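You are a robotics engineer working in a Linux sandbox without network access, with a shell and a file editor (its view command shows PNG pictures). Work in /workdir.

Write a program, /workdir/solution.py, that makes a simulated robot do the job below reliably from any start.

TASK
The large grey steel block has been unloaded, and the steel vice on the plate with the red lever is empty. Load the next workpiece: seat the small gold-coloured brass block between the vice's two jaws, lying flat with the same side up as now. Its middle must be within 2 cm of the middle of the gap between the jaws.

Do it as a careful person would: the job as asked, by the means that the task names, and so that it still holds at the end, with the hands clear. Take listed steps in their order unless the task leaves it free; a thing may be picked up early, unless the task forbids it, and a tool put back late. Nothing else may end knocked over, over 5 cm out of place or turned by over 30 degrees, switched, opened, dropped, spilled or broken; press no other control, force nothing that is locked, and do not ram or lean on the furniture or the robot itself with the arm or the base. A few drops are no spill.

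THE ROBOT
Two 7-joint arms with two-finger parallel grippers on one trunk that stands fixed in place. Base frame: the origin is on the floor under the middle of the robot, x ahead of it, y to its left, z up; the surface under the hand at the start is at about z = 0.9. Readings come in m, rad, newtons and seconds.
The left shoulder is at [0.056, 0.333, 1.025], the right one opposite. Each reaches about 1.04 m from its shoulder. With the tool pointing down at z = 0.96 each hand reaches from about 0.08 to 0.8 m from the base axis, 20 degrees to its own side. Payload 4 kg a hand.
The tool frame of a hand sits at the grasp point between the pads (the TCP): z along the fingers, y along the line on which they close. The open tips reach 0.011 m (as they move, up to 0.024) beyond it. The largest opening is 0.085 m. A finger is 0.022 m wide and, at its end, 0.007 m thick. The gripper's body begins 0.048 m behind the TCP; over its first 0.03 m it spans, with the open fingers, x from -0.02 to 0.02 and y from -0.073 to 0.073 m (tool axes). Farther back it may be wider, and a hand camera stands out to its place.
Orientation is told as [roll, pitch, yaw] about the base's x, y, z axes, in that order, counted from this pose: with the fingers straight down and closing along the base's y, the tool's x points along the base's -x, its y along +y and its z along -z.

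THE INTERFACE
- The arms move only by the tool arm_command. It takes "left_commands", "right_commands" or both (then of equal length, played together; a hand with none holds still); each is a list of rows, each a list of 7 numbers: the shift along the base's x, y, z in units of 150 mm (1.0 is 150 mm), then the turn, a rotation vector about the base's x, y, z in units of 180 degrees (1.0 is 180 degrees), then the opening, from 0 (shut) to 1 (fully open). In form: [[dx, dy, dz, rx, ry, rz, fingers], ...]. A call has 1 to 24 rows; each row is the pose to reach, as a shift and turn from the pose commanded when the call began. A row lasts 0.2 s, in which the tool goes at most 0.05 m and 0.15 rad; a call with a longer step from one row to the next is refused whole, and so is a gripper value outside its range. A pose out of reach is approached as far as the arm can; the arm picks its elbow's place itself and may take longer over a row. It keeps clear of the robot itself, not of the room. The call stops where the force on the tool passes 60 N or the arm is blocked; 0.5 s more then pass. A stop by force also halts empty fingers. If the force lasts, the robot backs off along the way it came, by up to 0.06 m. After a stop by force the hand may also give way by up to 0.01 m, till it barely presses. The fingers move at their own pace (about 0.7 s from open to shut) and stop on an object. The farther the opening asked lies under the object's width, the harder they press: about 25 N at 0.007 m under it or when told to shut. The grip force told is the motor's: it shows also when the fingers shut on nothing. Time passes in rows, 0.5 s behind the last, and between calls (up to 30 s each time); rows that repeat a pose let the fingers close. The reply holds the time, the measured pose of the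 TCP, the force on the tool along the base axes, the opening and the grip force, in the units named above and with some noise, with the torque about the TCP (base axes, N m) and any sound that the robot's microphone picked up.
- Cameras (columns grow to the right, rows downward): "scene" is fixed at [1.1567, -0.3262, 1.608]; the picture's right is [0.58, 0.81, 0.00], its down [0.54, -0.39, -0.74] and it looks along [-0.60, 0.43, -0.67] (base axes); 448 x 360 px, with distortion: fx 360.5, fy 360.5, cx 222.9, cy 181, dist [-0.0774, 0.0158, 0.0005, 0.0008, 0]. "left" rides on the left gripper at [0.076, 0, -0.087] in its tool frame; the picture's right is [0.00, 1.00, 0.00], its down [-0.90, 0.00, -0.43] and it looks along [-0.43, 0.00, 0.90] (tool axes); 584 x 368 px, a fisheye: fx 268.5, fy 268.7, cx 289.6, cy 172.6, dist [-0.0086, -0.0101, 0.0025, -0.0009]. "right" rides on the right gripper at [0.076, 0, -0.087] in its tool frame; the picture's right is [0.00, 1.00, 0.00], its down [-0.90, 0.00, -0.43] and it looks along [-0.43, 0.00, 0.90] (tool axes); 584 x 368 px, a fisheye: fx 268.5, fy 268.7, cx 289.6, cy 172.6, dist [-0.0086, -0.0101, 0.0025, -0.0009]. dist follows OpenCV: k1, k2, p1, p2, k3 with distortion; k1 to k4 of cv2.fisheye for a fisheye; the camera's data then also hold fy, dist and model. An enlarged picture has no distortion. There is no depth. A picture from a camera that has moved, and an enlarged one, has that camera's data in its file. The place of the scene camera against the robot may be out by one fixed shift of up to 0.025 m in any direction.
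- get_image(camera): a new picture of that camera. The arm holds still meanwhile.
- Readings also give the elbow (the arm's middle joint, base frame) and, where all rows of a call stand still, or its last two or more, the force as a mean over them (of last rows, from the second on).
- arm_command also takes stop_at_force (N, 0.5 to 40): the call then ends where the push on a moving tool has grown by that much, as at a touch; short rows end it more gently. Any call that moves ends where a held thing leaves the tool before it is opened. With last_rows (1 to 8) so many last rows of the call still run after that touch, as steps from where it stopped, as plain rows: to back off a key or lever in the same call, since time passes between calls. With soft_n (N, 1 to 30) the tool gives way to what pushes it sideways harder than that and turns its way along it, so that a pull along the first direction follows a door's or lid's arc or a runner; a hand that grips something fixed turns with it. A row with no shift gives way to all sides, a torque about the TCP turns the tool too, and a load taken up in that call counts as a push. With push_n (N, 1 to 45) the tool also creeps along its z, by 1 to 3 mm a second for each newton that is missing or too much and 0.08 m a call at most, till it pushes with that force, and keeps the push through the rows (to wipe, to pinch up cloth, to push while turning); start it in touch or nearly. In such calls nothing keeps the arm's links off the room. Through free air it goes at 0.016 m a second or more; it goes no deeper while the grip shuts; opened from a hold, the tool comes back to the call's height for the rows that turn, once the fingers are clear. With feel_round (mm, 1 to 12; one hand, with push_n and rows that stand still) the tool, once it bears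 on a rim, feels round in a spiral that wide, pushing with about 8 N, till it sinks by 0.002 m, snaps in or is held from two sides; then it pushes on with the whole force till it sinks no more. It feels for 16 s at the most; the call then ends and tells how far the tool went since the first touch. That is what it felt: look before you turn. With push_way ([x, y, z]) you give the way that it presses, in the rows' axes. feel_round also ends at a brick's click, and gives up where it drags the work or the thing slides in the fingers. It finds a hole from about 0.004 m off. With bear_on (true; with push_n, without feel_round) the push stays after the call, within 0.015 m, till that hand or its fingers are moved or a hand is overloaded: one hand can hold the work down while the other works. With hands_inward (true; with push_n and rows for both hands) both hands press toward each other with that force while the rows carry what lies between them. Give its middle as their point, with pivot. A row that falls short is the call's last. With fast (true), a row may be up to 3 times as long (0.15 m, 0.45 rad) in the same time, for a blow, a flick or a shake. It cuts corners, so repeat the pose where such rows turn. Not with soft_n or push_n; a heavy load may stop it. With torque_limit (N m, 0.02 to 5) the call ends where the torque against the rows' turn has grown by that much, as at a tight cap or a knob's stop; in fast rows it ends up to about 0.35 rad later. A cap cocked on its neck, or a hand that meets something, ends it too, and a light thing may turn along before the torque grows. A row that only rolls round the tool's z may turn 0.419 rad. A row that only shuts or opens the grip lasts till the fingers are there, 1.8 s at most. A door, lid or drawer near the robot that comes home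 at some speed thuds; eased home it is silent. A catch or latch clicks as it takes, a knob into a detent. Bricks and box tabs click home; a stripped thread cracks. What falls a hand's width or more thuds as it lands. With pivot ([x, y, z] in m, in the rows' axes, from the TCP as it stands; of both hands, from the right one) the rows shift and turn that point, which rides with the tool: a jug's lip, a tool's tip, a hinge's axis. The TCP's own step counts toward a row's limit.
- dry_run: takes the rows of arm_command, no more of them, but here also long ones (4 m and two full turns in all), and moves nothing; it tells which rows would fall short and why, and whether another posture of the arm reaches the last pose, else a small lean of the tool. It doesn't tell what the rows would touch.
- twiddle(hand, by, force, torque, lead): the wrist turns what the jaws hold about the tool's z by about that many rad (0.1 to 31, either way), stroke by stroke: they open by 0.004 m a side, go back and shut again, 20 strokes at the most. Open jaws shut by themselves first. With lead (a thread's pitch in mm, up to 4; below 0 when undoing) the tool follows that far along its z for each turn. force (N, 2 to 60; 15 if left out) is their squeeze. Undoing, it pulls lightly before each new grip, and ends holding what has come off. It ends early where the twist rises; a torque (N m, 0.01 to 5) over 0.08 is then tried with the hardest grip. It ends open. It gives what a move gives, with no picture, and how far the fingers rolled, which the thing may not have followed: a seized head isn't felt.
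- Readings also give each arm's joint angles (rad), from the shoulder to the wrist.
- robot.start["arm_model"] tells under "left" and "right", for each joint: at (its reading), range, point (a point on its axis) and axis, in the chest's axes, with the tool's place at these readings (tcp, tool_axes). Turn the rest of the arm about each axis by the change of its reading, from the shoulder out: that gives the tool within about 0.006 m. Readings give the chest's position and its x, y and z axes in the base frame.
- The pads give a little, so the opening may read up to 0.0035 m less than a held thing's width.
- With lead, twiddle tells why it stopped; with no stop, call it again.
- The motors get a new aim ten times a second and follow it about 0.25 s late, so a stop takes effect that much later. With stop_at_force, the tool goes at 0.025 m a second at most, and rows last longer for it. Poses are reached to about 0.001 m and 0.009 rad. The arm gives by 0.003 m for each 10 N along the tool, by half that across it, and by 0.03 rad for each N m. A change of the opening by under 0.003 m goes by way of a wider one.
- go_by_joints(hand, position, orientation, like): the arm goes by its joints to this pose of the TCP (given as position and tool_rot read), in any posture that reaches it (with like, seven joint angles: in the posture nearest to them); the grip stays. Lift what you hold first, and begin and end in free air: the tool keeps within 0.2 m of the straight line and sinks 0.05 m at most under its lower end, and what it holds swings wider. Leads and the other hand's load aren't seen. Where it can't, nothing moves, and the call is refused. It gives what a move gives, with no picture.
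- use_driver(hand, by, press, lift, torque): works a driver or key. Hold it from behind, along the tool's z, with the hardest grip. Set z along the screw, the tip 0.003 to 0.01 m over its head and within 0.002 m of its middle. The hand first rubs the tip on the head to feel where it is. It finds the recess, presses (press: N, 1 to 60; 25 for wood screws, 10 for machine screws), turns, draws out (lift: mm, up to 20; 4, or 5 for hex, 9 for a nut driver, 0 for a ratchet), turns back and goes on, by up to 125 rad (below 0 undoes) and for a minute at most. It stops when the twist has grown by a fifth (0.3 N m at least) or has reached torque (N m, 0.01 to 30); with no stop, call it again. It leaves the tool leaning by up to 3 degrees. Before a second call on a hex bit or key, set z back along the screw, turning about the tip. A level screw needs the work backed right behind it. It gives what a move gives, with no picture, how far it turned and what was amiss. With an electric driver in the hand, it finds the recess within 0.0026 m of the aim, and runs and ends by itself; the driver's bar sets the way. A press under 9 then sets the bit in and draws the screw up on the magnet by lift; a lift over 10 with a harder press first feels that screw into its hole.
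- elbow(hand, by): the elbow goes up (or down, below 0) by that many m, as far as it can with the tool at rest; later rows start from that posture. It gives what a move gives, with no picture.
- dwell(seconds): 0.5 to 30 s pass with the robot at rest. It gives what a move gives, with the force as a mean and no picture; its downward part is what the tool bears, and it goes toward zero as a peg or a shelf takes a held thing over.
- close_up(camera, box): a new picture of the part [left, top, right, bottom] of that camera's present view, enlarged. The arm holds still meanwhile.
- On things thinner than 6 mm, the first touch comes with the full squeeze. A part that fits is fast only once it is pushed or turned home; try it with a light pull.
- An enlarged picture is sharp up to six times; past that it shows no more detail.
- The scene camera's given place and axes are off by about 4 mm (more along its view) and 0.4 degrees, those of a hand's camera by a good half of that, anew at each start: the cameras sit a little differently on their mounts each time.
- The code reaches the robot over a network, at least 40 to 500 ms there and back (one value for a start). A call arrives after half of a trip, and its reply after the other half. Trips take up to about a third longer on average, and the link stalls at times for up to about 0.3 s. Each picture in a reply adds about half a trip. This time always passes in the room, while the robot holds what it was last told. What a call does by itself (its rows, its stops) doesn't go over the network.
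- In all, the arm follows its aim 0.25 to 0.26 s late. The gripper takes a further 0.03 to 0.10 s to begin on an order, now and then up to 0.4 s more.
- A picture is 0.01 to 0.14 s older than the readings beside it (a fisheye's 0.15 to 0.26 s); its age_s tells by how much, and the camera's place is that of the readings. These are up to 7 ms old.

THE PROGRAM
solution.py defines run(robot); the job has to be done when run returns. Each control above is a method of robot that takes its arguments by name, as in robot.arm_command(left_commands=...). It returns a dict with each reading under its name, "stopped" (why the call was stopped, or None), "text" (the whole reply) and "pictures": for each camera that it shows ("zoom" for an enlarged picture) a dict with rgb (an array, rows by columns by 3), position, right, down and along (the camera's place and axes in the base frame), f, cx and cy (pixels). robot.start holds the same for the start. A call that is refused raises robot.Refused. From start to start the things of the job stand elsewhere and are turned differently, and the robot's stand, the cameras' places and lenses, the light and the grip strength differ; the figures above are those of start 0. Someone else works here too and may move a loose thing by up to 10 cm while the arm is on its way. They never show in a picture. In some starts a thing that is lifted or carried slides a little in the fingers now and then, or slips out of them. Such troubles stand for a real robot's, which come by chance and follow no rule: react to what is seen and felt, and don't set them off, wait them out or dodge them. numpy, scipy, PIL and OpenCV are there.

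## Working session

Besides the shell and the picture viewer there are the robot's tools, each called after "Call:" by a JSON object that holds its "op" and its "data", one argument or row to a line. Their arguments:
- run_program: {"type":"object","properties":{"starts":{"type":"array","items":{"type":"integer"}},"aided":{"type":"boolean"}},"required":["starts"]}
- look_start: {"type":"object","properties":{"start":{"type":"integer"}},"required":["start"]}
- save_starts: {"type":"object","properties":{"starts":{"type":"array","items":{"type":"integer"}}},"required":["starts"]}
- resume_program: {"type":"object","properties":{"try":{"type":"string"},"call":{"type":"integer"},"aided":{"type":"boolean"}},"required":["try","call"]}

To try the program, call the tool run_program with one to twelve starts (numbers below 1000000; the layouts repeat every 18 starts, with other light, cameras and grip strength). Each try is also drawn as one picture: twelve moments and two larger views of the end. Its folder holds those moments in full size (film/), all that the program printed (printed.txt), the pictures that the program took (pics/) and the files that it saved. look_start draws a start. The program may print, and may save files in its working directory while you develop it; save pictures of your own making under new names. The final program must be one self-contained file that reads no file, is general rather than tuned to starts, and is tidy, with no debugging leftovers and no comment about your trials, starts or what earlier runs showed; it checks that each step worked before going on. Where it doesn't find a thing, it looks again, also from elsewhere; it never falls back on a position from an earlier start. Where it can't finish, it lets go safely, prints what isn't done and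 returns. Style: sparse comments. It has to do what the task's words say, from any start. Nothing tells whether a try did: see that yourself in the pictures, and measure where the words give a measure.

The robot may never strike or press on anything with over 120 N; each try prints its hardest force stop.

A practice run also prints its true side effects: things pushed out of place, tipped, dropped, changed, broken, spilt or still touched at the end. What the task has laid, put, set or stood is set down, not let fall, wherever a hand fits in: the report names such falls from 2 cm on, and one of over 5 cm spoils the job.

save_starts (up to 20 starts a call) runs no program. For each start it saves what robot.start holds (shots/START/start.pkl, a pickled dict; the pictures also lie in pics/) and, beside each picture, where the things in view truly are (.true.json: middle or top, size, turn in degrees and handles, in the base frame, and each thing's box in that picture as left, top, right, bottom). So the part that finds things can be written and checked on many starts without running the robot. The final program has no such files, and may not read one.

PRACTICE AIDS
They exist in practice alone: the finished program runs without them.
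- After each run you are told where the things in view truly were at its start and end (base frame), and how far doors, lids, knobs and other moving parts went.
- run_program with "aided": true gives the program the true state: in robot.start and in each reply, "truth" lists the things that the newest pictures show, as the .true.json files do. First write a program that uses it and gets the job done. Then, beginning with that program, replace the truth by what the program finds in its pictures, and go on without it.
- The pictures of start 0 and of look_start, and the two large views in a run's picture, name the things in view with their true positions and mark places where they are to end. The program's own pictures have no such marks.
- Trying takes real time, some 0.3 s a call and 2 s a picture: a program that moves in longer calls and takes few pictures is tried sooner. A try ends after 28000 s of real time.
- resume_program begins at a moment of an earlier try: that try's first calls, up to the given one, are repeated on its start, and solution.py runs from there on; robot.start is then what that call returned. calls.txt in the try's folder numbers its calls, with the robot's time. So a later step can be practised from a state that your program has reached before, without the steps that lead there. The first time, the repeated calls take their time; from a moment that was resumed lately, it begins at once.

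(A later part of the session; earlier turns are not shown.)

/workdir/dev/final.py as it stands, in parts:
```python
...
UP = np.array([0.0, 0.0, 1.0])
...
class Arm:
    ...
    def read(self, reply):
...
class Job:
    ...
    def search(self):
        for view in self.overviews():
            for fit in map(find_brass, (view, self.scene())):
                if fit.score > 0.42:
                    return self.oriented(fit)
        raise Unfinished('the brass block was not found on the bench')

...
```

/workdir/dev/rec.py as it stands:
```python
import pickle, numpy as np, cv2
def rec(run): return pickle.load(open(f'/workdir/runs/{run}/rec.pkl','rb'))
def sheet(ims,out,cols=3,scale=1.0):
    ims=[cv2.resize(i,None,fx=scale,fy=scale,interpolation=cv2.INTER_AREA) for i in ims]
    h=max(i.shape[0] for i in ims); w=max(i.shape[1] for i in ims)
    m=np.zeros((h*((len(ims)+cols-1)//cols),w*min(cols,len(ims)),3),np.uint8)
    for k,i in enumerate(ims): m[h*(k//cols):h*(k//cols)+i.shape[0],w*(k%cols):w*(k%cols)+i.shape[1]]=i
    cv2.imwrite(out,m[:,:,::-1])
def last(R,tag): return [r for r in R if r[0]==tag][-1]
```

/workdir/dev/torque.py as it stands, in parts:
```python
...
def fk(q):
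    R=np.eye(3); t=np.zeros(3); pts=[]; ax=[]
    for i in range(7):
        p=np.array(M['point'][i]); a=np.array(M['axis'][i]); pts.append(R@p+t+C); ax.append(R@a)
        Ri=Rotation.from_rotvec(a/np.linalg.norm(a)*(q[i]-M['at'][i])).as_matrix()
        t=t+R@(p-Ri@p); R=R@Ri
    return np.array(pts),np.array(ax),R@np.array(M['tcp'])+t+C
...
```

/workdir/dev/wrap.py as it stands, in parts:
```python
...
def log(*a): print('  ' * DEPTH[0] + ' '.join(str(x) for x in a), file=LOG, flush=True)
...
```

```bash
cd /workdir/dev; cat wrap.py; echo ------; cat lib2.py; echo ------; cat t17.py; echo -----; cat clear.py; echo ----; cat t21.py; ls /workdir /workdir/* | head -120
```

```text
# ---- development wrapper (never part of the final file) ----
import pickle, time, functools
np.set_printoptions(precision=4, suppress=True, linewidth=220)
LOG = open('log.txt', 'w'); REC = []; TR = {}; JOB = []; DEPTH = [0]
def log(*a): print('  ' * DEPTH[0] + ' '.join(str(x) for x in a), file=LOG, flush=True)
class Spy:
    def __init__(self, robot):
        self.r = robot; self.start = robot.start; self.Refused = robot.Refused; self.n = 0
        for t in robot.start.get('truth', []): TR[t['name']] = t
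    def __getattr__(self, name):
        def call(**k):
            self.n += 1
            r = getattr(self.r, name)(**k)
            for t in r.get('truth', []) or []: TR[t['name']] = t
            if name in ('get_image', 'close_up'):
                cam = 'zoom' if name == 'close_up' else k['camera']; a = JOB[0].arm
                REC.append((f'{self.n}_{cam}', r['pictures'][cam], dict(TR), [t['name'] for t in r.get('truth', [])],
                            dict(pose=a.pose.copy(), axes=a.axes.copy(), width=a.width, shift=a.axes @ a.camera_shift, where=list(STACK))))
                b = TR.get('brass blank')
                log(f'#{self.n} PIC', cam, *((b['centre'], b['yaw'], b['tilt']) if b else ()))
            else:
                s = 'right' if 'right_commands' in k else 'left'
                log(f'#{self.n} t={r["t"]}', name[:3], len(k.get(s + '_commands', [])), np.array(r[s + '_position']), np.array(r[s + '_tool_rot']), 'q', np.array(r[s + '_joint angles']), 'F', r[s + '_contact_force'], 'w', r[s + '_grip_width'], (r['stopped'] or '')[:90])
                for l in r['text'].split('\n'):
                    if any(w in l for w in ('leant', 'short', 'heard', 'sound', 'thud')): log('TEXT', l); print('TEXT', self.n, l[:120])
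                if r['stopped'] and 'as much as was asked' not in r['stopped']: print('STOP', self.n, STACK[-1:], r['stopped'][:90])
            return r
        return call
STACK = []
def traced(f, name):
    @functools.wraps(f)
    def g(*a, **k):
        log('>', name, *[x for x in a if isinstance(x, (np.ndarray, float, int)) and np.size(x) <= 6]); DEPTH[0] += 1; STACK.append(name)
        try: r = f(*a, **k)
        finally: DEPTH[0] -= 1; STACK.pop()
        extra = ''
        if name in ('sight_hold', 'lower', 'glide') and a[0].offset is not None: extra = f'off {a[0].off_seat(a[0].held()) * 1000} pitch {np.degrees(a[0].held()[4]):.2f} level {np.degrees(a[0].level):.1f}'
        if name == 'sight_gap': extra = f'{a[0].planner.vice} shift {a[0].arm.camera_shift} tilt {np.degrees(a[0].planner.tilt):.0f}'
        if name == 'inspect_vice' and r is not None: extra = f'off {a[0].off_seat(r) * 1000} ang {np.degrees(r[3:])}'; print('INSPECT', np.round(a[0].off_seat(r) * 1000, 2), np.degrees(r[3:]).round(1))
        log('<', name, r, extra)
        return r
    return g
for _n, _f in list(vars(Job).items()):
    if _n in ('survey', 'measure_vice', 'sight_gap', 'spot', 'search', 'fetch', 'take', 'put_down', 'sight_hold', 'load', 'seat', 'glide', 'lower', 'inspect_vice', 'reseat', 'let_go', 'travel', 'oriented'):
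        setattr(Job, _n, traced(_f, _n))
Planner.plan = traced(Planner.plan, 'plan')
def quiet(f, name):
    def g(*a, **k):
        r = f(*a, **k); log('=', name, round(r.score, 2), r.place); return r
    return g
for _n in ('fit_brass', 'find_vice', 'find_steel'): globals()[_n] = quiet(globals()[_n], _n)
_init = Job.__init__
def _new(self, robot): _init(self, robot); JOB.append(self)
Job.__init__ = _new
_run = run
def run(robot):
    try: _run(Spy(robot))
    finally:
        pickle.dump(REC, open('rec.pkl', 'wb'))
        if JOB: np.save('room.npy', JOB[0].planner.room.astype(np.float16))
------
import sys, glob, time, os
sys.path.insert(0,'/workdir/dev')
from rec import *
exec(open('/workdir/dev/final.py').read())
np.set_printoptions(precision=2,suppress=True,linewidth=200)
AZ=np.radians(-19)
def runs(pat): return sorted(os.path.basename(os.path.dirname(p)) for p in glob.glob(f'/workdir/runs/{pat}_*/rec.pkl'))
def draw(view,shape,place,box=None,scale=2,gamma=0.7,im=None,color=(255,0,0)):
    rgb=view.picture['rgb']; l,t,r,b=box or (0,0,rgb.shape[1],rgb.shape[0])
    if im is None:
        im=((rgb[t:b,l:r]/255.)**gamma*255*(0.6+0.4*view.clear[t:b,l:r,None])).astype(np.uint8)
        im=cv2.resize(im,None,fx=scale,fy=scale,interpolation=cv2.INTER_CUBIC)
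    if place is None: return im
    R=frame(place); eye=R.T@(view.origin-place[:3])
    seen=np.einsum('nj,nfj->nf',eye-shape.points,shape.faces).max(1)>0
    for x,y in view.project(shape.points[seen]@R.T+place[:3]): cv2.circle(im,(int(round((x-l+.5)*scale-.5)),int(round((y-t+.5)*scale-.5))),1,color,-1)
    return im
def tblock(r):
    b=r[2]['brass blank']; return np.array([*b['centre'],np.radians(b['yaw']),0,0])
def tvice(r): return np.array([*r[2]['vice jaws']['top'],AZ,0,0])
def hview(r):
    if 'scene' in r[0] or r[4].get('cam')=='scene': return View(r[1])
    v=View(r[1],r[4]['shift'])
    if 'zoom' not in r[0]:
        for p in gripper_outline(r[4]['width']): v.hide(r[4]['pose'][:3]+p@r[4]['axes'].T)
    return v
def err(p,T,period=2*np.pi):
    if p is None: return 'none'
    return '%5.1f %5.1f %5.1f %5.1f'%(*((p-T)[:3]*1000),np.degrees((p[3]-T[3]+period/2)%period-period/2))
------
import pickle,numpy as np,cv2,itertools
from rec import sheet
np.set_printoptions(precision=2,suppress=True,linewidth=200)
D=pickle.load(open('/tmp/pat.pkl','rb'))
B=lambda a,s:cv2.GaussianBlur(a,(0,0),s)
def marks(rgb,s1,s2,w,eps,pw,ch):
    g=np.log(rgb@np.array(ch,np.float32)+10)
    h=B(g,s1)-B(g,s2)
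    h=h-B(h,s2*2) if pw[1] else h
    e=B(h*h,w)
    return h/(e+eps**2)**pw[0]
def corr(a,b):
    best=-1
    for bb in (b,b[::-1,::-1]):
        best=max(best,cv2.matchTemplate(a.astype(np.float32),np.ascontiguousarray(bb[3:-3,3:-3]).astype(np.float32),cv2.TM_CCOEFF_NORMED).max())
    return best
if __name__=='__main__':
    S=[d for d in D if d['where'][-2:]==['load','sight_hold']]
    print(len(S),sum(not d['up'] for d in S))
    res=[]
    for s1,s2,w,eps,pw,ch in itertools.product((1,1.6,2.2),(2.5,4),(2.5,5),(0.001,0.002),((0.5,0),(1,0),(1,1),(1.5,1)),((.33,.33,.33),)):
        if s2<s1*1.5: continue
        M=[marks(d['rgb'],s1,s2,w,eps,pw,ch) for d in S]
        same=[];diff=[]
        for i,j in itertools.combinations(range(len(S)),2):
            c=corr(M[i],M[j]); (same if S[i]['up']==S[j]['up'] else diff).append(c)
            diff.append(corr(M[i],M[j][:,::-1])) if (i+j)%3==0 else 0
        same=np.array(same);diff=np.array(diff)
        th=np.percentile(diff,98)
        res.append(((same<th).mean(),(s1,s2,w,eps,pw,ch),np.percentile(same,[2,10,50]),np.percentile(diff,[50,90,98,100])))
    for r in sorted(res,key=lambda r:r[0])[:14]: print('%.3f'%r[0],*r[1:])
-----
import re,sys,glob,pickle,os
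exec(open('/workdir/dev/torque.py').read().split("if __name__")[0])
import json
def steel(start):
    T=json.load(open(f'/workdir/shots/{start%18}/pics/000_scene.true.json'))
    T=T['things'] if isinstance(T,dict) else T
    return np.array([t for t in T if t['name'].startswith('large')][0]['centre'])
for f in sorted(glob.glob(f'/workdir/runs/{sys.argv[1]}_*/log.txt')):
    c=steel(int(re.search(r'start(\d+)',f)[1])); best=(9,); low=9
    for l in open(f):
        m=re.search(r' q \[([^]]*)\]',l)
        if not m: continue
        q=np.array(m[1].split(),float); p,a,T=fk(q)
        if p[3][1]<-0.25 or q[0]==0: continue
        for name,A,B,r in (('upper',p[1],p[3],.068),('fore',p[3],p[5],.05),('hand',p[5],T-0.08*(T-p[5])/.31,.048)):
            P=A+np.linspace(0,1,30)[:,None]*(B-A)
            d=np.linalg.norm(np.maximum(abs(P-c)-[.0325,.089,.083],0),axis=1).min()-r
            if d<best[0]: best=(round(d,3),name,T,q)
    print(f.split('/')[-2],*best)
----
from lib2 import *
from multiprocessing import Pool
def job(run):
    R=rec(run); c=np.array(R[3][2]['large grey steel block']['centre']); out=[run]
    for r in (R[0],R[1],R[3]):
        t=time.time(); f=find_steel(hview(r)); out.append('%.2f %4.0f mm (%.0fs) |'%(f.score,1000*np.linalg.norm(f.place[:2]-c[:2]),time.time()-t))
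    return out
if __name__=='__main__':
    cv2.setNumThreads(1)
    with Pool(2) as p:
        for o in p.map(job,runs(sys.argv[1])): print(*o)
/workdir/solution.py

/workdir:
dev
pics
runs
shots
solution.py
start0

/workdir/dev:
aided.py
base.py
blockerr.pkl
cam.py
clear.py
exp1.py
final.py
final_v1.py
lib.py
lib2.py
mont.py
motion.py
ov.py
plantest.py
rec.py
t1.py
t10.py
t11.py
t12.py
t13.py
t14.py
t15.py
t16.py
t17.py
t18.py
t19.py
t2.py
t20.py
t21.py
t3.py
t4.py
t5.py
t6.py
t7.py
t8.py
t9.py
torque.py
tqlog.py
vision.py
wrap.py

/workdir/pics:

/workdir/runs:
002_start13
002_start16
002_start3
002_start7
003_start13
004_start13
004_start7
005_start16
006_start0
006_start1
007_start0
007_start1
008_start0
009_start0
010_start0
010_start1
010_start13
010_start8
011_start20
011_start21
011_start22
011_start23
011_start24
011_start25
011_start27
011_start28
011_start29
011_start30
011_start32
011_start33
012_start19
012_start22
013_start19
013_start22
013_start23
013_start33
014_start36
014_start37
014_start38
014_start39
014_start40
014_start41
014_start42
014_start43
014_start44
014_start45
014_start46
014_start47
015_start38
015_start45

/workdir/shots:
0
1
10
11
12
13
14
15
16
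17
2
3
4
```

```bash
cd /workdir/dev; cat t16.py; echo -----; cat torque.py; echo ----; grep -h "ela\|elb" /workdir/runs/014_start39/log.txt | head; sed -n 1,200p /workdir/runs/014_start39/log.txt | cut -c1-220
```

```text
from lib2 import *
import pickle,re
G=np.moveaxis(np.mgrid[0.46:-0.46:110j,0.45:-0.45:90j,0.5:0.5:1j][...,0],0,-1)*BRASS
out=[]
for run in runs('01[3-5]'):
    L=open(f'/workdir/runs/{run}/log.txt').read().split('\n')
    for r in rec(run):
        b=r[2]['brass blank']
        if 'zoom' in r[0] and r[4]['where'][-1]!='sight_gap' and not 3<b['tilt']<177:
            v=hview(r); T=tblock(r)
            if abs(wrap(T[3]-r[4]['pose'][3]))>1.6: T[3]+=np.pi
            f=fit_brass(v,BRASS_RIM,T,[0.004,0.004,0.003,0.02,0.01,0],0.002)
            if f.score<0.5: continue
            rgb=np.dstack([v.sample(cv2.GaussianBlur(v.picture['rgb'][...,c].astype(np.float32),(0,0),1.0),placed(G,f.place)) for c in range(3)])
            out.append(dict(run=run,tag=r[0],where=r[4]['where'],up=b['tilt']<90,rgb=rgb,tilt=r[4]['pose'][4],z=b['centre'][2]))
pickle.dump(out,open('/tmp/pat.pkl','wb'))
-----
import pickle
exec(open('/workdir/dev/motion.py').read())
np.set_printoptions(precision=3,suppress=True,linewidth=200)
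st=pickle.load(open('/workdir/shots/0/start.pkl','rb')); M=st['arm_model']['left']; C=np.array(st['chest position'])
def fk(q):
    R=np.eye(3); t=np.zeros(3); pts=[]; ax=[]
    for i in range(7):
        p=np.array(M['point'][i]); a=np.array(M['axis'][i]); pts.append(R@p+t+C); ax.append(R@a)
        Ri=Rotation.from_rotvec(a/np.linalg.norm(a)*(q[i]-M['at'][i])).as_matrix()
        t=t+R@(p-Ri@p); R=R@Ri
    return np.array(pts),np.array(ax),R@np.array(M['tcp'])+t+C
def tq(S,E,W,T,load):
    u=(E-S)/np.linalg.norm(E-S); f=(W-E)/np.linalg.norm(W-E); z=(T-W)/np.linalg.norm(T-W)
    ms=[(1.1636,S+.1*u),(1.1636,S+.328*u),(.93,E+.0755*f),(.678,E+.272*f),(.678,W+.0455*z),(.5,W+.135*z),(1.05,W+.215*z),(load,T)]
    e=u*[1,1,0]; e/=np.linalg.norm(e)
    return 9.81*sum(m*((p-S)@e) for m,p in ms)
if __name__=='__main__':
  for name,q,l in [('16 ok',[0.661,0.963,0.7,0.96,-1.112,0.4,0.627],.765),('16 first',[0.67,0.967,0.749,0.922,-1.089,0.45,0.571],.765),('0 fail',[0.564,1.087,0.888,0.777,1.822,-0.572,-2.473],.765),('0 fail b',[0.436,1.021,0.433,0.778,2.335,-0.408,-2.632],.765),('13 fail',[0.344,1.216,-0.211,0.171,0.248,0.869,-0.063],.765),('13 empty',[0.471,0.995,0.377,0.661,-0.449,0.569,0.168],0)]:
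    p,a,T=fk(q); print(name,T,round(tq(p[1],p[3],p[5],T,l),2))
  S=np.array([.056,.333,1.025])
  for v in [(0.9,0.05),(0.9,0),(0.9,-.05),(0.95,0.05),(0.95,0)]:
    print(v)
    for tilt in (55,62,70,76,82,90):
        z=tool_axes(np.radians(-19),np.radians(tilt))[:,2]; T=np.array([*v,1.045])-0.004*heading(np.radians(-19)); W=T-.3095*z
        d=np.linalg.norm(W-S); o=(W-S)/d; al=(.4208**2-.3143**2+d*d)/(2*d); r=np.sqrt(max(0,.4208**2-al*al))
        up=UP-o*o[2]; up/=np.linalg.norm(up); rt=np.cross(o,up)
        out=[]
        for sw in (-60,-30,0,20,40,60,75,90):
            E=S+al*o+r*(np.cos(np.radians(sw))*up+np.sin(np.radians(sw))*rt)
            out.append('%.1f(%.2f)'%(tq(S,E,W,T,.765),E[2]))
        print('  ',tilt,*out)
----
> survey
  #1 t=4.2 arm 17 [ 0.2797 -0.54    1.2403] [-0.004  0.    -1.319] q [-0.066  0.     0.707  1.232  0.003  1.909  2.597] F [-0.3, 0.0, -0.4] w 0.0851 
  #2 t=5.5 arm 3 [0.4146 0.2001 1.2002] [0. 0. 0.] q [ 0.028  0.195 -0.428  1.164  0.082  1.798  2.712] F [0.3, 0.2, 0.2] w 0.0852 
  #3 t=16.2 go_ 0 [0.3593 0.1    1.2198] [-0.002  0.15   3.138] q [ 0.974  0.089  0.278  1.222  0.075  1.721 -0.681] F [-0.5, 0.3, -1.0] w 0.0852 
  > travel [0.36 0.1  1.22 0.   0.15]
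    #4 t=17.5 arm 3 [0.3609 0.1002 1.2205] [-0.002  0.15  -3.137] q [ 0.972  0.093  0.279  1.215  0.073  1.724 -0.686] F [-0.3, 0.2, -0.2] w 0.0852 
  < travel None 
  #5 PIC left [0.479, -0.065, 0.915] -160.0 0
  > travel [0.5  0.04 1.22 0.   0.3 ]
    #6 t=20.5 arm 9 [0.5    0.0401 1.2191] [ 0.003  0.295 -3.138] q [ 0.888  0.382  0.379  0.88   0.01   1.651 -0.552] F [-1.3, 0.1, 0.0] w 0.0852 
  < travel None 
  #7 PIC left [0.479, -0.065, 0.915] -160.0 0
  > travel [0.63 0.04 1.22 0.   0.85]
    #8 t=23.4 arm 9 [0.6295 0.0399 1.22  ] [0.    0.855 3.136] q [ 1.028  0.321  0.476  1.279  0.407  0.885 -0.768] F [-0.2, 0.3, 0.7] w 0.0852 
  < travel None 
  #9 PIC left [0.479, -0.065, 0.915] -160.0 0
  #10 PIC scene [0.479, -0.065, 0.915] -160.0 0
  = find_steel 0.26 [0.3322 0.304  0.9815 1.5715 0.     0.    ]
  = find_vice 0.43 [0.9096 0.0004 1.008  5.9394 0.     0.    ]
  = fit_brass 0.67 [ 0.4817 -0.063   0.9153  0.3527  0.      0.    ]
  = fit_brass 0.49 [ 0.4816 -0.062   0.9184  0.3416  0.      0.    ]
  = fit_brass 0.05 [0.854  0.016  0.9095 1.3538 0.     0.    ]
  = fit_brass 0.07 [ 0.9734 -0.0114  0.9147  2.8237  0.      0.    ]
< survey [ 0.4817 -0.063   0.9153  0.3527  0.      0.    ] 
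> measure_vice
  > travel [ 0.8123  0.0351  1.0959 -0.3123  0.9774]
    #11 t=34.6 arm 11 [0.8125 0.0354 1.0963] [-0.005  0.973  2.831] q [ 0.449  0.641  0.086  1.225  0.105  0.307 -0.18 ] F [0.1, 0.1, 0.6] w 0.0852 
  < travel None 
  > sight_gap 0.003
    #12 PIC zoom [0.479, -0.065, 0.915] -160.0 0
  < sight_gap True [0.9013 0.0013 1.012  5.9477 0.     0.    ] shift [-0.0009 -0.      0.002 ] tilt 56
  #13 t=38.0 arm 9 [0.8887 0.0048 1.0516] [-0.002  0.981  2.832] q [ 0.426  0.887  0.068  0.897  0.089  0.382 -0.168] F [0.0, -1.1, -0.6] w 0.0852 
  > sight_gap 0.001
    #14 PIC zoom [0.479, -0.065, 0.915] -160.0 0
  < sight_gap True [0.9009 0.0013 1.012  5.95   0.     0.    ] shift [-0.0008 -0.      0.0016] tilt 56
< measure_vice None 
> fetch [ 0.4817 -0.063   0.9153  0.3527  0.      0.    ]
  > plan [ 0.4817 -0.063   0.9153  0.3527  0.      0.    ]
  < plan Plan(cost=np.float64(0.09974476534102326), pick=array([ 0.481 , -0.0633,  0.9258,  0.3527,  0.2094]), put=array([ 0.7089,  0.1522,  0.9258, -0.0832,  0.2094]), width=np.float64(0.05)) 
  > travel [ 0.481  -0.0633  0.9858  0.3527  0.2094] 0.07400000000000001
    #15 t=42.5 arm 10 [0.7368 0.0582 1.0965] [-0.001  0.979  2.84 ] q [ 0.548  0.464  0.187  1.545  0.127  0.168 -0.237] F [-0.2, -0.8, -0.3] w 0.0852 
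    #16 t=46.8 arm 17 [ 0.4815 -0.0628  0.9859] [ 0.002  0.208 -2.789] q [ 1.068  0.635  0.408  1.211 -0.058  1.236 -1.08 ] F [0.9, 0.1, -0.1] w 0.0745 
  < travel None 
  > spot
    #17 PIC left [0.479, -0.065, 0.915] -160.0 0
    = fit_brass 0.59 [ 0.4792 -0.0629  0.9156  0.3672  0.      0.    ]
  < spot [ 0.4792 -0.0629  0.9156  0.3672  0.      0.    ] 
  > take [ 0.4785 -0.0632  0.9258  0.3672  0.2094] 0.05
    #18 t=49.0 arm 3 [ 0.4781 -0.0634  0.9608] [ 0.004  0.209 -2.772] q [ 1.079  0.653  0.408  1.267 -0.061  1.169 -1.108] F [-0.5, 0.2, -0.4] w 0.0745 
    #19 t=51.9 arm 11 [ 0.4783 -0.0633  0.9252] [ 0.004  0.209 -2.772] q [ 1.077  0.684  0.4    1.328 -0.068  1.077 -1.114] F [-0.1, 0.3, -0.3] w 0.0745 
    #20 t=53.8 arm 1 [ 0.479  -0.0633  0.9258] [ 0.002  0.213 -2.773] q [ 1.079  0.686  0.4    1.326 -0.065  1.079 -1.114] F [-0.5, -1.0, 0.3] w 0.0502 
  < take True 
  #21 t=55.8 arm 6 [ 0.4785 -0.0636  0.9433] [-0.005  0.206 -2.775] q [ 1.073  0.674  0.4    1.285 -0.063  1.14  -1.108] F [0.6, 0.0, -7.3] w 0.0502 
  #22 t=58.6 arm 17 [0.6233 0.0733 0.9453] [-0.002  0.211 -3.051] q [ 0.642  0.693  0.304  1.223 -0.099  1.065 -0.475] F [1.0, 2.0, 0.2] w 0.0 stopped in row 11 (left hand): the held thing left the tool; the commanded po
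  > put_down
    > let_go
      #23 t=60.3 arm 1 [0.6214 0.0696 0.945 ] [ 0.     0.209 -3.056] q [ 0.646  0.693  0.302  1.225 -0.101  1.065 -0.475] F [0.0, -0.4, -0.1] w 0.0851 
      #24 t=61.7 arm 3 [0.6215 0.07   1.0056] [ 0.     0.211 -3.055] q [ 0.639  0.651  0.305  1.1   -0.089  1.227 -0.476] F [-0.2, 0.6, 0.0] w 0.0851 
    < let_go None 
    > spot
      #25 PIC left [0.57, 0.023, 0.915] -168.0 0
      = fit_brass 0.67 [0.5711 0.0243 0.9148 0.2252 0.     0.    ]
      = fit_brass 0.67 [0.57   0.024  0.9127 0.225  0.     0.    ]
    < spot [0.5711 0.0243 0.9148 0.2252 0.     0.    ] 
  < put_down [0.5711 0.0243 0.9148 0.2252 0.     0.    ] 
< fetch [0.5711 0.0243 0.9148 0.2252 0.     0.    ] 
> fetch [0.5711 0.0243 0.9148 0.2252 0.     0.    ]
  > plan [0.5711 0.0243 0.9148 0.2252 0.     0.    ]
  < plan Plan(cost=np.float64(0.5074851700247436), pick=array([0.5678, 0.0236, 0.9239, 0.2252, 0.9774]), put=None, width=np.float64(0.05)) 
  > travel [0.5678 0.0236 0.9839 0.2252 0.9774] 0.07400000000000001
    #26 t=65.9 arm 11 [0.5676 0.0235 0.9831] [ 0.003  0.972 -2.913] q [ 1.604  0.771  1.052  1.822  0.51   0.389 -1.545] F [-0.7, -0.1, 0.3] w 0.0744 
  < travel None 
  > spot
    #27 PIC left [0.57, 0.023, 0.915] -168.0 0
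    = fit_brass 0.68 [0.5701 0.0242 0.9134 0.2149 0.     0.    ]
    = fit_brass 0.23 [0.9302 0.0237 0.9156 3.0956 0.     0.    ]
  < spot [0.5701 0.0242 0.9134 0.2149 0.     0.    ] 
  > take [0.5668 0.0235 0.9239 0.2149 0.9774] 0.05
    #28 t=68.3 arm 3 [0.567  0.0239 0.9593] [-0.007  0.977 -2.931] q [ 1.606  0.831  1.063  1.854  0.503  0.323 -1.578] F [0.4, -0.1, -1.1] w 0.0744 
    #29 t=71.5 arm 12 [0.5664 0.0222 0.9234] [ 0.001  0.984 -2.924] q [ 1.609  0.93   1.07   1.881  0.471  0.241 -1.632] F [-0.2, -0.1, -0.3] w 0.0744 
    #30 t=73.3 arm 1 [0.5663 0.022  0.9233] [ 0.002  0.986 -2.924] q [ 1.611  0.932  1.072  1.881  0.471  0.241 -1.634] F [-0.6, -1.4, 0.3] w 0.0501 
  < take True 
  > load [0.5701 0.0242 0.9134 0.2149 0.     0.    ]
    > sight_hold
      #31 PIC zoom [0.57, 0.023, 0.915] -168.0 0
      = fit_brass 0.75 [0.5707 0.0246 0.9145 0.2198 0.0093 0.    ]
    < sight_hold True off [-319.6801  -85.9895 -112.4739] pitch 0.53 level 57.0
    #32 t=76.2 arm 6 [0.5664 0.0227 0.9416] [ 0.     0.981 -2.925] q [ 1.609  0.88   1.07   1.869  0.482  0.278 -1.599] F [0.0, -0.2, -7.9] w 0.0501 
    #33 t=79.5 arm 16 [0.7463 0.0537 1.0176] [0.005 1.019 2.84 ] q [ 0.906  0.679  0.775  1.679  1.101 -0.307 -1.456] F [0.3, 0.2, 1.5] w 0.0 stopped in row 13 (left hand): the held thing left the tool; the commanded pos
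    > put_down
      > let_go
        #34 t=81.2 arm 1 [0.7463 0.0538 1.013 ] [-0.004  1.007  2.833] q [ 0.892  0.677  0.752  1.674  1.129 -0.293 -1.47 ] F [0.0, 0.4, 0.0] w 0.0854 
      < let_go None 
      > spot
        #35 PIC left [0.718, 0.054, 0.915] 180.0 0
        = fit_brass 0.4 [0.7206 0.0558 0.9128 0.002  0.     0.    ]
        = fit_brass 0.16 [0.8847 0.0147 0.9114 1.2383 0.     0.    ]
      < spot None 
      > travel [ 0.6517  0.0926  1.0248 -0.3894  0.75  ]
        #36 t=84.9 arm 7 [0.6508 0.0939 1.0248] [-0.002  0.75   2.751] q [ 1.     0.489  0.913  1.759  2.058 -0.499 -2.211] F [-0.8, -0.2, 0.4] w 0.0854 
      < travel None 
      > spot
        #37 PIC left [0.718, 0.054, 0.915] 180.0 0
        = fit_brass 0.56 [ 0.7208  0.0556  0.9148 -0.0043  0.      0.    ]
        = fit_brass 0.16 [0.8938 0.0006 0.9156 2.7288 0.     0.    ]
      < spot [ 0.7208  0.0556  0.9148 -0.0043  0.      0.    ] 
    < put_down [ 0.7208  0.0556  0.9148 -0.0043  0.      0.    ] 
  < load [ 0.7208  0.0556  0.9148 -0.0043  0.      0.    ] 
< fetch [ 0.7208  0.0556  0.9148 -0.0043  0.      0.    ] 
> fetch [ 0.7208  0.0556  0.9148 -0.0043  0.      0.    ]
  > plan [ 0.7208  0.0556  0.9148 -0.0043  0.      0.    ]
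  < plan Plan(cost=np.float64(0.09974476534102326), pick=array([ 0.7175,  0.0556,  0.9239, -0.0043,  0.9774]), put=None, width=np.float64(0.05)) 
  > travel [ 0.7175  0.0556  0.9839 -0.0043  0.9774] 0.07400000000000001
    #38 t=88.2 arm 8 [0.7181 0.0554 0.9836] [0.002 0.983 3.141] q [ 1.204  0.845  1.045  1.681  1.815 -0.147 -2.58 ] F [0.4, -0.2, 0.3] w 0.074 
  < travel None 
  > spot
    #39 PIC left [0.718, 0.054, 0.915] 180.0 0
    = fit_brass 0.68 [ 0.719   0.0554  0.9147 -0.003   0.      0.    ]
    = fit_brass 0.24 [0.8931 0.0076 0.9139 2.8183 0.     0.    ]
  < spot [ 0.719   0.0554  0.9147 -0.003   0.      0.    ] 
  > take [ 0.7157  0.0554  0.9239 -0.003   0.9774] 0.05
    #40 t=90.7 arm 3 [0.7159 0.0545 0.959 ] [-0.004  0.974  3.134] q [ 1.101  0.796  0.824  1.698  1.745  0.012 -2.44 ] F [0.6, 0.4, 0.3] w 0.074 
    #41 t=93.9 arm 12 [0.7157 0.056  0.9235] [ 0.009  0.975 -3.136] q [ 0.899  0.768  0.475  1.723  2.009  0.251 -2.609] F [0.4, 0.0, 0.5] w 0.074 
    #42 t=95.7 arm 1 [0.7159 0.0558 0.924 ] [ 0.011  0.978 -3.138] q [ 0.894  0.766  0.469  1.723  2.018  0.255 -2.613] F [-0.7, -0.3, -0.2] w 0.05 
  < take True 
  > load [ 0.719   0.0554  0.9147 -0.003   0.      0.    ]
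    > sight_hold
      #43 PIC zoom [0.719, 0.056, 0.915] -180.0 0
      = fit_brass 0.74 [0.7195 0.0575 0.9144 0.0067 0.0071 0.    ]
    < sight_hold True off [-189.8549   -6.2849 -112.6036] pitch 0.41 level 56.4
    #44 t=98.3 arm 6 [0.7156 0.0554 0.9413] [-0.007  0.977  3.131] q [ 0.974  0.761  0.595  1.714  1.92   0.173 -2.541] F [-0.1, 0.4, -6.9] w 0.05 
    #45 t=101.7 arm 12 [0.7448 0.0534 1.0498] [0.007 1.013 2.852] q [ 0.571  0.538  0.215  1.621  2.32   0.019 -2.463] F [0.0, 0.2, 0.0] w 0.0 stopped in row 12 (left hand): the held thing left the tool; the commanded po
    > put_down
      > let_go
        #46 t=103.5 arm 1 [0.7449 0.0535 1.0496] [0.007 1.013 2.852] q [ 0.571  0.538  0.215  1.621  2.32   0.019 -2.463] F [1.1, 0.2, -0.5] w 0.0854 
      < let_go None 
      > spot
        #47 PIC left [0.759, 0.02, 0.925] -120.0 90
        = fit_brass 0.3 [0.7709 0.0157 0.9239 1.0087 0.     0.    ]
        = fit_brass 0.06 [0.8632 0.0088 0.906  1.2626 0.     0.    ]
        = fit_brass 0.16 [ 0.9802 -0.0236  0.9127  1.2648  0.      0.    ]
      < spot None 
      > travel [ 0.6503  0.0924  1.0248 -0.3905  0.75  ]
        #48 t=107.0 arm 8 [0.6497 0.092  1.0248] [-0.003  0.747  2.747] q [ 0.737  0.403  0.497  1.747  2.456 -0.346 -2.525] F [0.1, 0.1, 0.7] w 0.0854 
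      < travel None 
      > spot
        #49 PIC left [0.759, 0.02, 0.925] -120.0 90
        = fit_brass 0.45 [0.7724 0.0169 0.9103 1.117  0.     0.    ]
        = fit_brass 0.21 [0.8974 0.0044 0.9121 2.8633 0.     0.    ]
      < spot [0.7724 0.0169 0.9103 1.117  0.     0.    ] 
    < put_down [0.7724 0.0169 0.9103 1.117  0.     0.    ] 
  < load [0.7724 0.0169 0.9103 1.117  0.     0.    ] 
< fetch [0.7724 0.0169 0.9103 1.117  0.     0.    ] 
> fetch [0.7724 0.0169 0.9103 1.117  0.     0.    ]
  > plan [0.7724 0.0169 0.9103 1.117  0.     0.    ]
  < plan Plan(cost=np.float64(2.1298212889858648), pick=array([ 0.7709,  0.0176,  0.9267, -0.4538,  0.4189]), put=array([ 0.7095,  0.1538,  0.9267, -1.404 ,  0.4189]), width=np.float64(0.06)) 
  > travel [ 0.7709  0.0176  0.9867 -0.4538  0.4189] 0.08399999999999999
    #50 t=111.2 arm 9 [0.7719 0.018  0.9867] [0.001 0.419 2.69 ] q [ 0.611  0.972  0.721  0.682  2.445 -1.215 -2.852] F [0.5, 0.8, -0.1] w 0.0854 
  < travel None 
  > spot
    #51 PIC left [0.759, 0.02, 0.925] -120.0 90
    = fit_brass 0.23 [0.7504 0.0321 0.9105 1.0449 0.     0.    ]
  < spot None 
  > travel [ 0.679   0.0587  1.02   -0.4204  0.75  ]
    #52 t=114.4 arm 8 [0.679  0.0592 1.0198] [0.007 0.752 2.724] q [ 0.819  0.515  0.628  1.632  2.267 -0.435 -2.405] F [0.4, 0.1, 0.9] w 0.0854 
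  < travel None 
  > spot
    #53 PIC left [0.759, 0.02, 0.925] -120.0 90
    = fit_brass 0.36 [0.7625 0.0241 0.9185 1.0701 0.     0.    ]
    = fit_brass 0.17 [ 0.8898  0.014   0.9139 -0.1101  0.      0.    ]
  < spot None 
  > travel [ 0.7105  0.0983  1.02   -0.9204  0.75  ]
    #54 t=118.0 arm 9 [0.7106 0.098  1.0206] [-0.005  0.747  2.222] q [ 0.297  0.606  0.295  1.388  2.152 -0.853 -1.756] F [0.1, -0.6, -0.6] w 0.0854 
  < travel None 
  > spot
    #55 PIC left [0.759, 0.02, 0.925] -120.0 90
    = fit_brass 0.41 [0.7656 0.0173 0.908  1.0035 0.     0.    ]
    = fit_brass 0.09 [0.8775 0.0129 0.9143 1.2372 0.     0.    ]
  < spot None 
  > travel [0.6705 0.0088 1.02   0.0796 0.75  ]
    #56 t=122.5 arm 13 [0.6694 0.0088 1.0191] [-0.005  0.752 -3.065] q [ 1.36   1.19   1.775  1.422  1.88  -1.063 -3.067] F [-0.2, 0.2, 0.0] w 0.0854 
  < travel None 
  > spot
    #57 PIC left [0.759, 0.02, 0.925] -120.0 90
    = fit_brass 0.21 [0.7772 0.0208 0.9192 1.1024 0.     0.    ]
    = fit_brass 0.12 [0.8816 0.0331 0.9158 1.5305 0.     0.    ]
  < spot None 
< fetch None 
> search
  > travel [0.36 0.1  1.22 0.   0.15]
    #58 t=127.3 arm 15 [0.3603 0.0989 1.2205] [ 0.007  0.152 -3.14 ] q [ 1.679  0.634  2.086  1.239  2.459 -1.988 -3.046] F [0.2, 0.1, -0.6] w 0.0854 
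  < travel None 
  #59 PIC left [0.759, 0.02, 0.925] -120.0 90
  #60 PIC scene [0.759, 0.02, 0.925] -120.0 90
  = fit_brass 0.54 [0.7478 0.0112 0.9148 1.0347 0.     0.    ]
  = fit_brass 0.13 [0.8584 0.0256 0.9164 1.2695 0.     0.    ]
< search [0.7478 0.0112 0.9148 1.0347 0.     0.    ] 
> fetch [0.7478 0.0112 0.9148 1.0347 0.     0.    ]
  > plan [0.7478 0.0112 0.9148 1.0347 0.     0.    ]
  < plan Plan(cost=np.float64(0.562925005435912), pick=array([ 0.7464,  0.0121,  0.9267, -0.5361,  0.4189]), put=array([ 0.655 ,  0.088 ,  0.9267, -1.404 ,  0.4189]), width=np.float64(0.06)) 
```

```bash
cd /workdir/dev; cat > swiv.py <<'EOF'
import re,sys,glob,pickle,os
exec(open('/workdir/dev/torque.py').read().split("if __name__")[0])
def swivel(q):
    p,a,T=fk(q); S,E,W=p[1],p[3],p[5]
    o=(W-S)/np.linalg.norm(W-S); up=UP-o*o[2]; up/=np.linalg.norm(up); rt=np.cross(o,up)
    return np.degrees(np.arctan2((E-S)@rt,(E-S)@up)), np.hypot((E-S)@rt,(E-S)@up)
if __name__=='__main__':
  for f in sorted(glob.glob(f'/workdir/runs/{sys.argv[1]}_*/log.txt')):
    out=[]; last=None
    for l in open(f):
        m=re.search(r' q \[([^]]*)\]',l)
        if m:
            last=np.array(m[1].split(),float)
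            if ' elb ' in l: out.append('E')
            if ' go_ ' in l: out.append('G')
        m=re.search(r'[>] (take|seat|lower|put_down)',l)
        if m and last is not None: out.append('%s:%.0f/%.1f,%.1f'%(m[1][0],swivel(last)[0],last[4],last[5]))
    print(f.split('/')[-2],*out)
EOF
python swiv.py '01[345]'
```

```text
013_start19 G t:-18/0.3,1.1 p:-31/0.4,1.2 t:57/-0.7,-0.0 s:15/0.2,-0.3 l:5/0.4,0.1 l:-2/0.4,0.2 t:2/0.4,0.1 s:0/0.4,0.2 l:0/0.4,0.2 l:-0/0.4,0.2 l:-4/0.4,0.2
013_start22 G t:9/0.0,1.1 p:8/-0.1,1.2 t:26/0.1,-0.1 p:5/0.5,0.1 t:3/0.5,-0.2 p:7/0.3,-0.0 t:21/0.2,0.0 s:6/0.4,-0.0 l:-10/0.3,0.8
013_start23 G t:3/0.1,1.0 p:5/-0.1,1.2 t:28/0.1,-0.1 s:6/0.5,0.0 l:-9/0.5,0.4
013_start33 G t:-5/0.1,1.1 p:-4/0.1,1.4 t:4/1.0,-0.4 s:5/0.6,0.0 l:-13/0.5,0.5
014_start36 G t:-33/0.5,1.2 p:-44/0.7,1.5 t:4/-0.4,-0.6 s:-0/0.0,-0.2 l:-1/0.0,0.2
014_start37 G t:-24/0.4,1.1 p:-23/0.4,0.9 t:-26/0.4,1.2 p:-36/0.4,1.2 t:55/-0.8,-0.1 s:18/0.3,-0.4 p:18/0.3,-0.4 t:19/0.2,-0.5 p:17/0.2,-0.4 t:19/0.2,-0.5 s:17/0.3,-0.4 l:1/0.4,0.1 t:5/0.4,0.0 s:1/0.4,0.1 l:1/0.4,0.1 t:5/0.4,0.0 s:4/0.4,0.1 l:4/0.4,0.1 t:5/0.4,0.0 s:1/0.4,0.1 l:1/0.4,0.1
014_start38 G t:-7/0.1,1.2 p:-19/0.1,1.3 t:26/-0.5,-0.1 s:1/0.0,0.0 l:-1/0.0,0.4
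014_start39 G t:14/-0.1,1.2 p:11/-0.1,1.1 t:39/0.5,0.4 p:27/1.1,-0.3 t:42/1.8,-0.1 p:6/2.3,0.0 t:74/1.7,-1.5 p:62/1.7,-1.7
014_start40 G t:5/0.1,0.9 p:13/-0.2,1.2 t:32/0.1,-0.0 s:7/0.5,0.0 l:-10/0.5,0.4
014_start41 G t:-1/-0.2,1.0 p:1/-0.2,1.1 t:92/-1.5,0.8 s:86/-2.0,1.1 l:90/-1.9,1.0
014_start42 G t:3/0.0,0.9 p:-10/0.0,1.0 t:32/0.6,0.6 p:38/1.1,-0.5 t:41/1.7,-0.2 s:45/1.4,-0.6 l:60/1.8,-0.7
014_start43 G t:-22/0.3,1.2 p:-27/0.4,1.4 t:25/-0.1,-0.1 p:7/0.3,-0.0 t:14/0.2,-0.0 p:5/0.3,0.1
014_start44 G t:9/0.0,1.1 p:9/-0.1,1.1 t:33/0.1,-0.2 s:15/0.5,-0.1 l:-2/0.5,0.3
014_start45 G t:-19/0.1,1.0 p:-14/0.2,1.2 t:-12/0.2,-0.1 s:1/-0.1,0.0 l:3/-0.1,0.4
014_start46 G t:-3/0.2,0.9 p:-13/0.0,1.2 t:47/-0.1,0.3 s:7/0.4,0.0 l:-5/0.4,0.4
014_start47 G t:6/0.1,1.0 p:11/-0.2,1.1 t:34/0.2,0.0 s:2/0.7,-0.0 l:-21/0.7,0.4
015_start38 G t:-6/0.0,0.8 p:10/0.2,0.7 t:-2/0.3,1.9 p:-44/-0.7,0.5 t:28/-0.4,1.1 p:6/-0.3,1.0 t:21/-1.7,-0.6 p:-43/-2.8,-1.8 t:-13/-1.6,-1.0 p:-8/-0.8,-0.2 t:35/-0.9,0.1 s:1/-0.3,0.0 p:1/-0.3,0.0 t:5/-0.3,-0.1 s:2/-0.2,0.0 l:7/-0.2,0.4
015_start45 G t:3/0.1,1.0 p:-7/-0.1,1.0 t:4/-0.4,1.9 p:31/1.5,0.4 t:-2/0.2,1.1 p:-22/0.2,1.0 t:-17/0.6,1.9 p:-61/-0.1,0.4 t:-51/-0.1,0.5 s:2/-1.1,0.0 l:33/-1.0,0.5 l:34/-1.0,0.6
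```

```bash
cd /workdir/dev; sed -n '/> load/,$p' /workdir/runs/013_start19/log.txt | sed -E 's/q \[[^]]*\]//' | cut -c1-200 | head -150
```

```text
  > load [0.6102 0.0683 0.9141 0.1697 0.     0.    ]
    > sight_hold
      #32 PIC zoom [0.608, 0.067, 0.915] 9.0 0
      = fit_brass 0.73 [ 0.6122  0.0641  0.9143  0.177  -0.0034  0.    ]
    < sight_hold True off [-342.749   -43.6922 -112.6986] pitch -0.19 level 66.7
    #33 t=76.4 arm 6 [0.6067 0.0667 0.9387] [-0.002  1.166 -2.972]  F [0.3, -0.2, -7.4] w 0.0499 
    #34 t=80.3 arm 16 [0.7949 0.0515 1.0473] [0.    1.194 2.847]  F [0.1, -0.1, -8.3] w 0.0499 
    > seat
      > sight_hold
        #35 PIC zoom [0.798, 0.051, 1.041] -17.0 1
        = fit_brass 0.83 [ 0.7993  0.0466  1.0401 -0.2957 -0.0183  0.    ]
      < sight_hold True off [-159.9924   -0.2048   13.093 ] pitch -1.05 level 67.4
      > glide
        #36 t=82.9 arm 7 [0.8422 0.0361 1.0424] [0.    1.192 2.847]  F [0.1, -0.4, -7.1] w 0.0499 
        #37 t=87.5 arm 16 [0.8946 0.0183 1.0404] [0.011 1.206 2.857]  F [-0.9, 0.7, -7.4] w 0.0499 
        #38 t=91.3 arm 16 [0.945  0.0005 1.0371] [-0.015  1.199  2.833]  F [0.4, -0.1, -5.9] w 0.0499 
      < glide None off [-1.4299 -0.2384  2.9029] pitch -1.34 level 67.4
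      > sight_hold
        #39 PIC zoom [0.948, 0.0, 1.031] -17.0 2
        = fit_brass 0.82 [ 0.9498 -0.0046  1.0296 -0.2974 -0.028   0.    ]
      < sight_hold True off [-1.004  -0.3793  2.5952] pitch -1.60 level 67.1
      > lower 0.0
        #40 t=93.8 arm 6 [0.9465 0.0006 1.0334] [-0.002  1.176  2.843]  F [0.1, 0.7, -4.0] w 0.0499 
        #41 t=97.1 arm 20 [0.9462 0.0001 1.0334] [-0.002  1.176  2.843]  F [0.5, -0.4, -1.4] w 0.0499 stopped in row 14 (left hand): the force on the tool changed by as much as was asked; the 
        > sight_hold
          #42 PIC zoom [0.949, -0.001, 1.027] -17.0 0
          = fit_brass 0.77 [ 0.9514 -0.0052  1.0264 -0.2975 -0.0388  0.    ]
        < sight_hold True off [ 0.7033 -0.3525 -0.6012] pitch -2.22 level 65.2
      < lower True off [ 0.7033 -0.3525 -0.6012] pitch -2.22 level 65.2
      #43 t=99.8 arm 7 [0.9476 0.0004 1.0348] [0.003 1.134 2.847]  F [0.0, 0.8, -4.5] w 0.0499 
      > sight_hold
        #44 PIC zoom [0.95, 0.0, 1.028] -17.0 2
        = fit_brass 0.79 [ 0.9515 -0.0048  1.0274 -0.2971  0.0354  0.    ]
      < sight_hold True off [ 0.6993 -0.0083  0.3549] pitch 2.03 level 67.0
      > lower 0.0012
        #45 t=102.4 arm 7 [0.9475 0.0003 1.0335] [-0.002  1.171  2.842]  F [-0.3, 1.2, -5.1] w 0.0499 
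        #46 t=105.5 arm 20 [0.9473 0.0005 1.0334] [-0.001  1.174  2.841]  F [1.3, 0.5, -3.0] w 0.0499 stopped in row 13 (left hand): the force on the tool changed by as much as was asked; the 
        > sight_hold
          #47 PIC zoom [0.95, 0.0, 1.027] -17.0 0
          = fit_brass 0.77 [ 0.9515 -0.0046  1.0259 -0.2996  0.0059  0.    ]
        < sight_hold True off [ 0.587   0.1767 -1.0938] pitch 0.34 level 67.6
      < lower True off [ 0.587   0.1767 -1.0938] pitch 0.34 level 67.6
      #48 t=108.6 arm 1 [0.9476 0.0008 1.0323] [0.    1.174 2.843]  F [-0.3, 0.5, 0.5] w 0.0734 
      > inspect_vice [ 0.9518 -0.0043  1.0248 -0.2986  0.0059  0.    ]
        #49 t=110.4 arm 6 [ 0.9475 -0.0002  1.0471] [0.    1.174 2.843]  F [0.3, 0.3, -0.3] w 0.0734 
        #50 t=112.2 arm 6 [0.9192 0.0064 1.0734] [0.018 1.169 2.861]  F [0.5, 0.6, -0.2] w 0.0734 
        #51 PIC zoom [0.95, 0.0, 1.027] -17.0 0
        = fit_brass 0.66 [ 0.9551 -0.005   1.0275 -0.2982 -0.1283  0.0195]
      < inspect_vice [ 0.9551 -0.005   1.0275 -0.2982 -0.1283  0.0195] off [4.1991 0.9858 0.4958] ang [-17.0846  -7.3512   1.1178]
    < seat [ 0.9551 -0.005   1.0275 -0.2982 -0.1283  0.0195] 
  < load [ 0.9551 -0.005   1.0275 -0.2982 -0.1283  0.0195] 
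< fetch [ 0.9551 -0.005   1.0275 -0.2982 -0.1283  0.0195] 
> reseat [ 0.9551 -0.005   1.0275 -0.2982 -0.1283  0.0195]
  > take [ 0.9516 -0.0039  1.0338 -0.2982  1.1694] 0.05
    #52 t=114.1 arm 3 [ 0.9521 -0.0039  1.0694] [-0.016  1.168  2.829]  F [0.2, 1.3, 0.3] w 0.0734 
    #53 t=117.1 arm 12 [ 0.95   -0.0034  1.0336] [0.016 1.17  2.859]  F [0.0, -0.5, -0.8] w 0.0734 
    #54 t=118.9 arm 1 [ 0.9503 -0.0017  1.034 ] [0.011 1.169 2.857]  F [-2.3, 2.4, 0.3] w 0.0511 
  < take True 
  #55 t=120.9 arm 7 [ 0.95   -0.0033  1.0342] [0.011 1.159 2.855]  F [-1.7, 1.9, -4.9] w 0.0511 
  > seat
    > sight_hold
      #56 PIC zoom [0.95, -0.003, 1.027] -17.0 1
      = fit_brass 0.65 [ 0.9537 -0.0083  1.0281 -0.2937 -0.0905  0.    ]
    < sight_hold True off [ 3.8561 -2.5776  1.1398] pitch -5.18 level 61.2
    > lower 0.0
      #57 t=124.1 arm 10 [ 0.9493 -0.0003  1.0335] [-0.014  1.065  2.833]  F [1.6, 1.1, -4.3] w 0.0509 
      #58 t=125.4 arm 3 [ 0.949  -0.0009  1.0337] [-0.005  1.068  2.818]  F [6.5, -2.6, -3.8] w 0.0505 
      #59 t=127.2 arm 6 [ 0.9486 -0.0009  1.0337] [-0.009  1.075  2.822]  F [8.0, -2.4, -4.2] w 0.0505 
      #60 t=129.0 arm 6 [ 0.9484 -0.0009  1.0336] [0.009 1.07  2.847]  F [11.2, -3.6, -5.0] w 0.0509 
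      #61 t=130.3 arm 3 [ 0.9479 -0.001   1.0336] [0.011 1.071 2.859]  F [12.4, -5.3, -3.9] w 0.0509 
      #62 t=134.9 arm 20 [ 0.9471 -0.0012  1.0332] [-0.005  1.092  2.847]  F [12.0, -5.2, -2.5] w 0.0511 
      > sight_hold
        #63 PIC zoom [0.948, -0.001, 1.026] -18.0 4
        = fit_brass 0.77 [ 0.9497 -0.0058  1.025  -0.3142  0.0679  0.    ]
      < sight_hold True off [-0.681  -1.5298 -1.9904] pitch 3.89 level 66.5
    < lower True off [-0.681  -1.5298 -1.9904] pitch 3.89 level 66.5
    #64 t=137.9 arm 9 [ 0.9459 -0.0007  1.0341] [-0.002  1.14   2.85 ]  F [6.5, -5.1, -3.4] w 0.0511 
    > sight_hold
      #65 PIC zoom [0.948, -0.001, 1.027] -19.0 2
      = fit_brass 0.76 [ 0.9491 -0.0055  1.0258 -0.3163  0.0274  0.    ]
    < sight_hold True off [-1.3945 -1.4204 -1.1624] pitch 1.57 level 66.9
    > lower 0.0012
      #66 t=140.4 arm 6 [ 0.9462 -0.0002  1.0338] [0.002 1.166 2.852]  F [-1.1, -2.7, -5.4] w 0.0508 
      #67 t=141.6 arm 3 [0.9465 0.     1.0339] [0.023 1.162 2.867]  F [-6.8, -0.7, -5.3] w 0.0508 
      #68 t=142.8 arm 3 [0.9464 0.     1.034 ] [0.007 1.168 2.854]  F [-13.7, 0.9, -4.9] w 0.0508 
      #69 t=144.1 arm 3 [0.9466 0.     1.0341] [-0.002  1.164  2.845]  F [-18.3, 1.1, -3.8] w 0.0508 
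      #70 t=145.3 arm 3 [0.9467 0.0002 1.0346] [-0.004  1.164  2.841]  F [-23.3, 2.5, -4.2] w 0.0508 
      #71 t=148.4 arm 20 [0.9461 0.0003 1.0341] [-0.01   1.174  2.818]  F [-3.9, 1.0, -3.6] w 0.0501 stopped in row 12 (left hand): the force on the tool changed by as much as was asked; the 
      > sight_hold
        #72 PIC zoom [0.948, 0.0, 1.026] -19.0 2
        = fit_brass 0.67 [ 0.9515 -0.0053  1.0263 -0.3228 -0.0562  0.    ]
      < sight_hold True off [ 0.8146 -0.4739 -0.6782] pitch -3.22 level 64.0
    < lower True off [ 0.8146 -0.4739 -0.6782] pitch -3.22 level 64.0
    #73 t=151.2 arm 8 [0.9467 0.0006 1.0333] [0.014 1.127 2.842]  F [2.6, 0.0, -5.6] w 0.0501 
    > sight_hold
      #74 PIC zoom [0.949, 0.0, 1.025] -19.0 4
      = fit_brass 0.8 [ 0.9505 -0.0046  1.0243 -0.3172  0.0635  0.    ]
    < sight_hold True off [-0.3487 -0.1002 -2.6597] pitch 3.64 level 68.2
    > lower -0.0012
      #75 t=154.0 arm 8 [0.9458 0.0003 1.034 ] [-0.019  1.175  2.82 ]  F [8.5, -2.7, -5.4] w 0.0504 
      #76 t=155.8 arm 6 [0.9456 0.0004 1.034 ] [-0.017  1.187  2.825]  F [4.3, -1.9, -5.0] w 0.0504 
      #77 t=157.1 arm 3 [0.9454 0.0004 1.0341] [-0.012  1.194  2.834]  F [6.6, -1.2, -5.2] w 0.0507 
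      #78 t=161.2 arm 20 [0.9466 0.0028 1.0354] [0.023 1.21  2.906]  F [5.5, -1.2, -3.8] w 0.0502 stopped in row 17 (left hand): the force on the tool changed by as much as was asked; the 
      > sight_hold
        #79 PIC zoom [0.95, 0.002, 1.028] -15.0 1
        = fit_brass 0.83 [ 0.9515 -0.0023  1.0267 -0.2562 -0.0122  0.    ]
      < sight_hold True off [-0.1086  2.4051 -0.3252] pitch -0.70 level 68.6
    < lower True off [-0.1086  2.4051 -0.3252] pitch -0.70 level 68.6
    #80 t=164.2 arm 1 [0.9468 0.0025 1.0351] [0.018 1.206 2.904]  F [0.0, 0.2, 0.4] w 0.0747 
    > inspect_vice [ 0.9517 -0.0025  1.0263 -0.2544 -0.0082  0.    ]
      #81 t=166.1 arm 6 [0.9431 0.0024 1.0504] [0.017 1.204 2.913]  F [0.1, -0.5, 0.0] w 0.0747 
      #82 t=167.9 arm 6 [0.9196 0.0052 1.0742] [0.    1.166 2.839]  F [0.1, -0.1, 0.2] w 0.0747 
      #83 PIC zoom [0.95, 0.002, 1.027] -15.0 0
      = fit_brass 0.71 [ 0.9524 -0.0026  1.0255 -0.2542  0.0087  0.001 ]
    < inspect_vice [ 0.9524 -0.0026  1.0255 -0.2542  0.0087  0.001 ] off [ 0.8432  2.353  -1.4659] ang [-14.5664   0.4996   0.0578]
  < seat [ 0.9524 -0.0026  1.0255 -0.2542  0.0087  0.001 ] 
< reseat [ 0.9524 -0.0026  1.0255 -0.2542  0.0087  0.001 ] 
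#84 t=170.9 arm 9 [0.7881 0.0519 1.0927] [0.002 1.168 2.847]  F [-0.7, -0.2, -0.3] w 0.0747 
```

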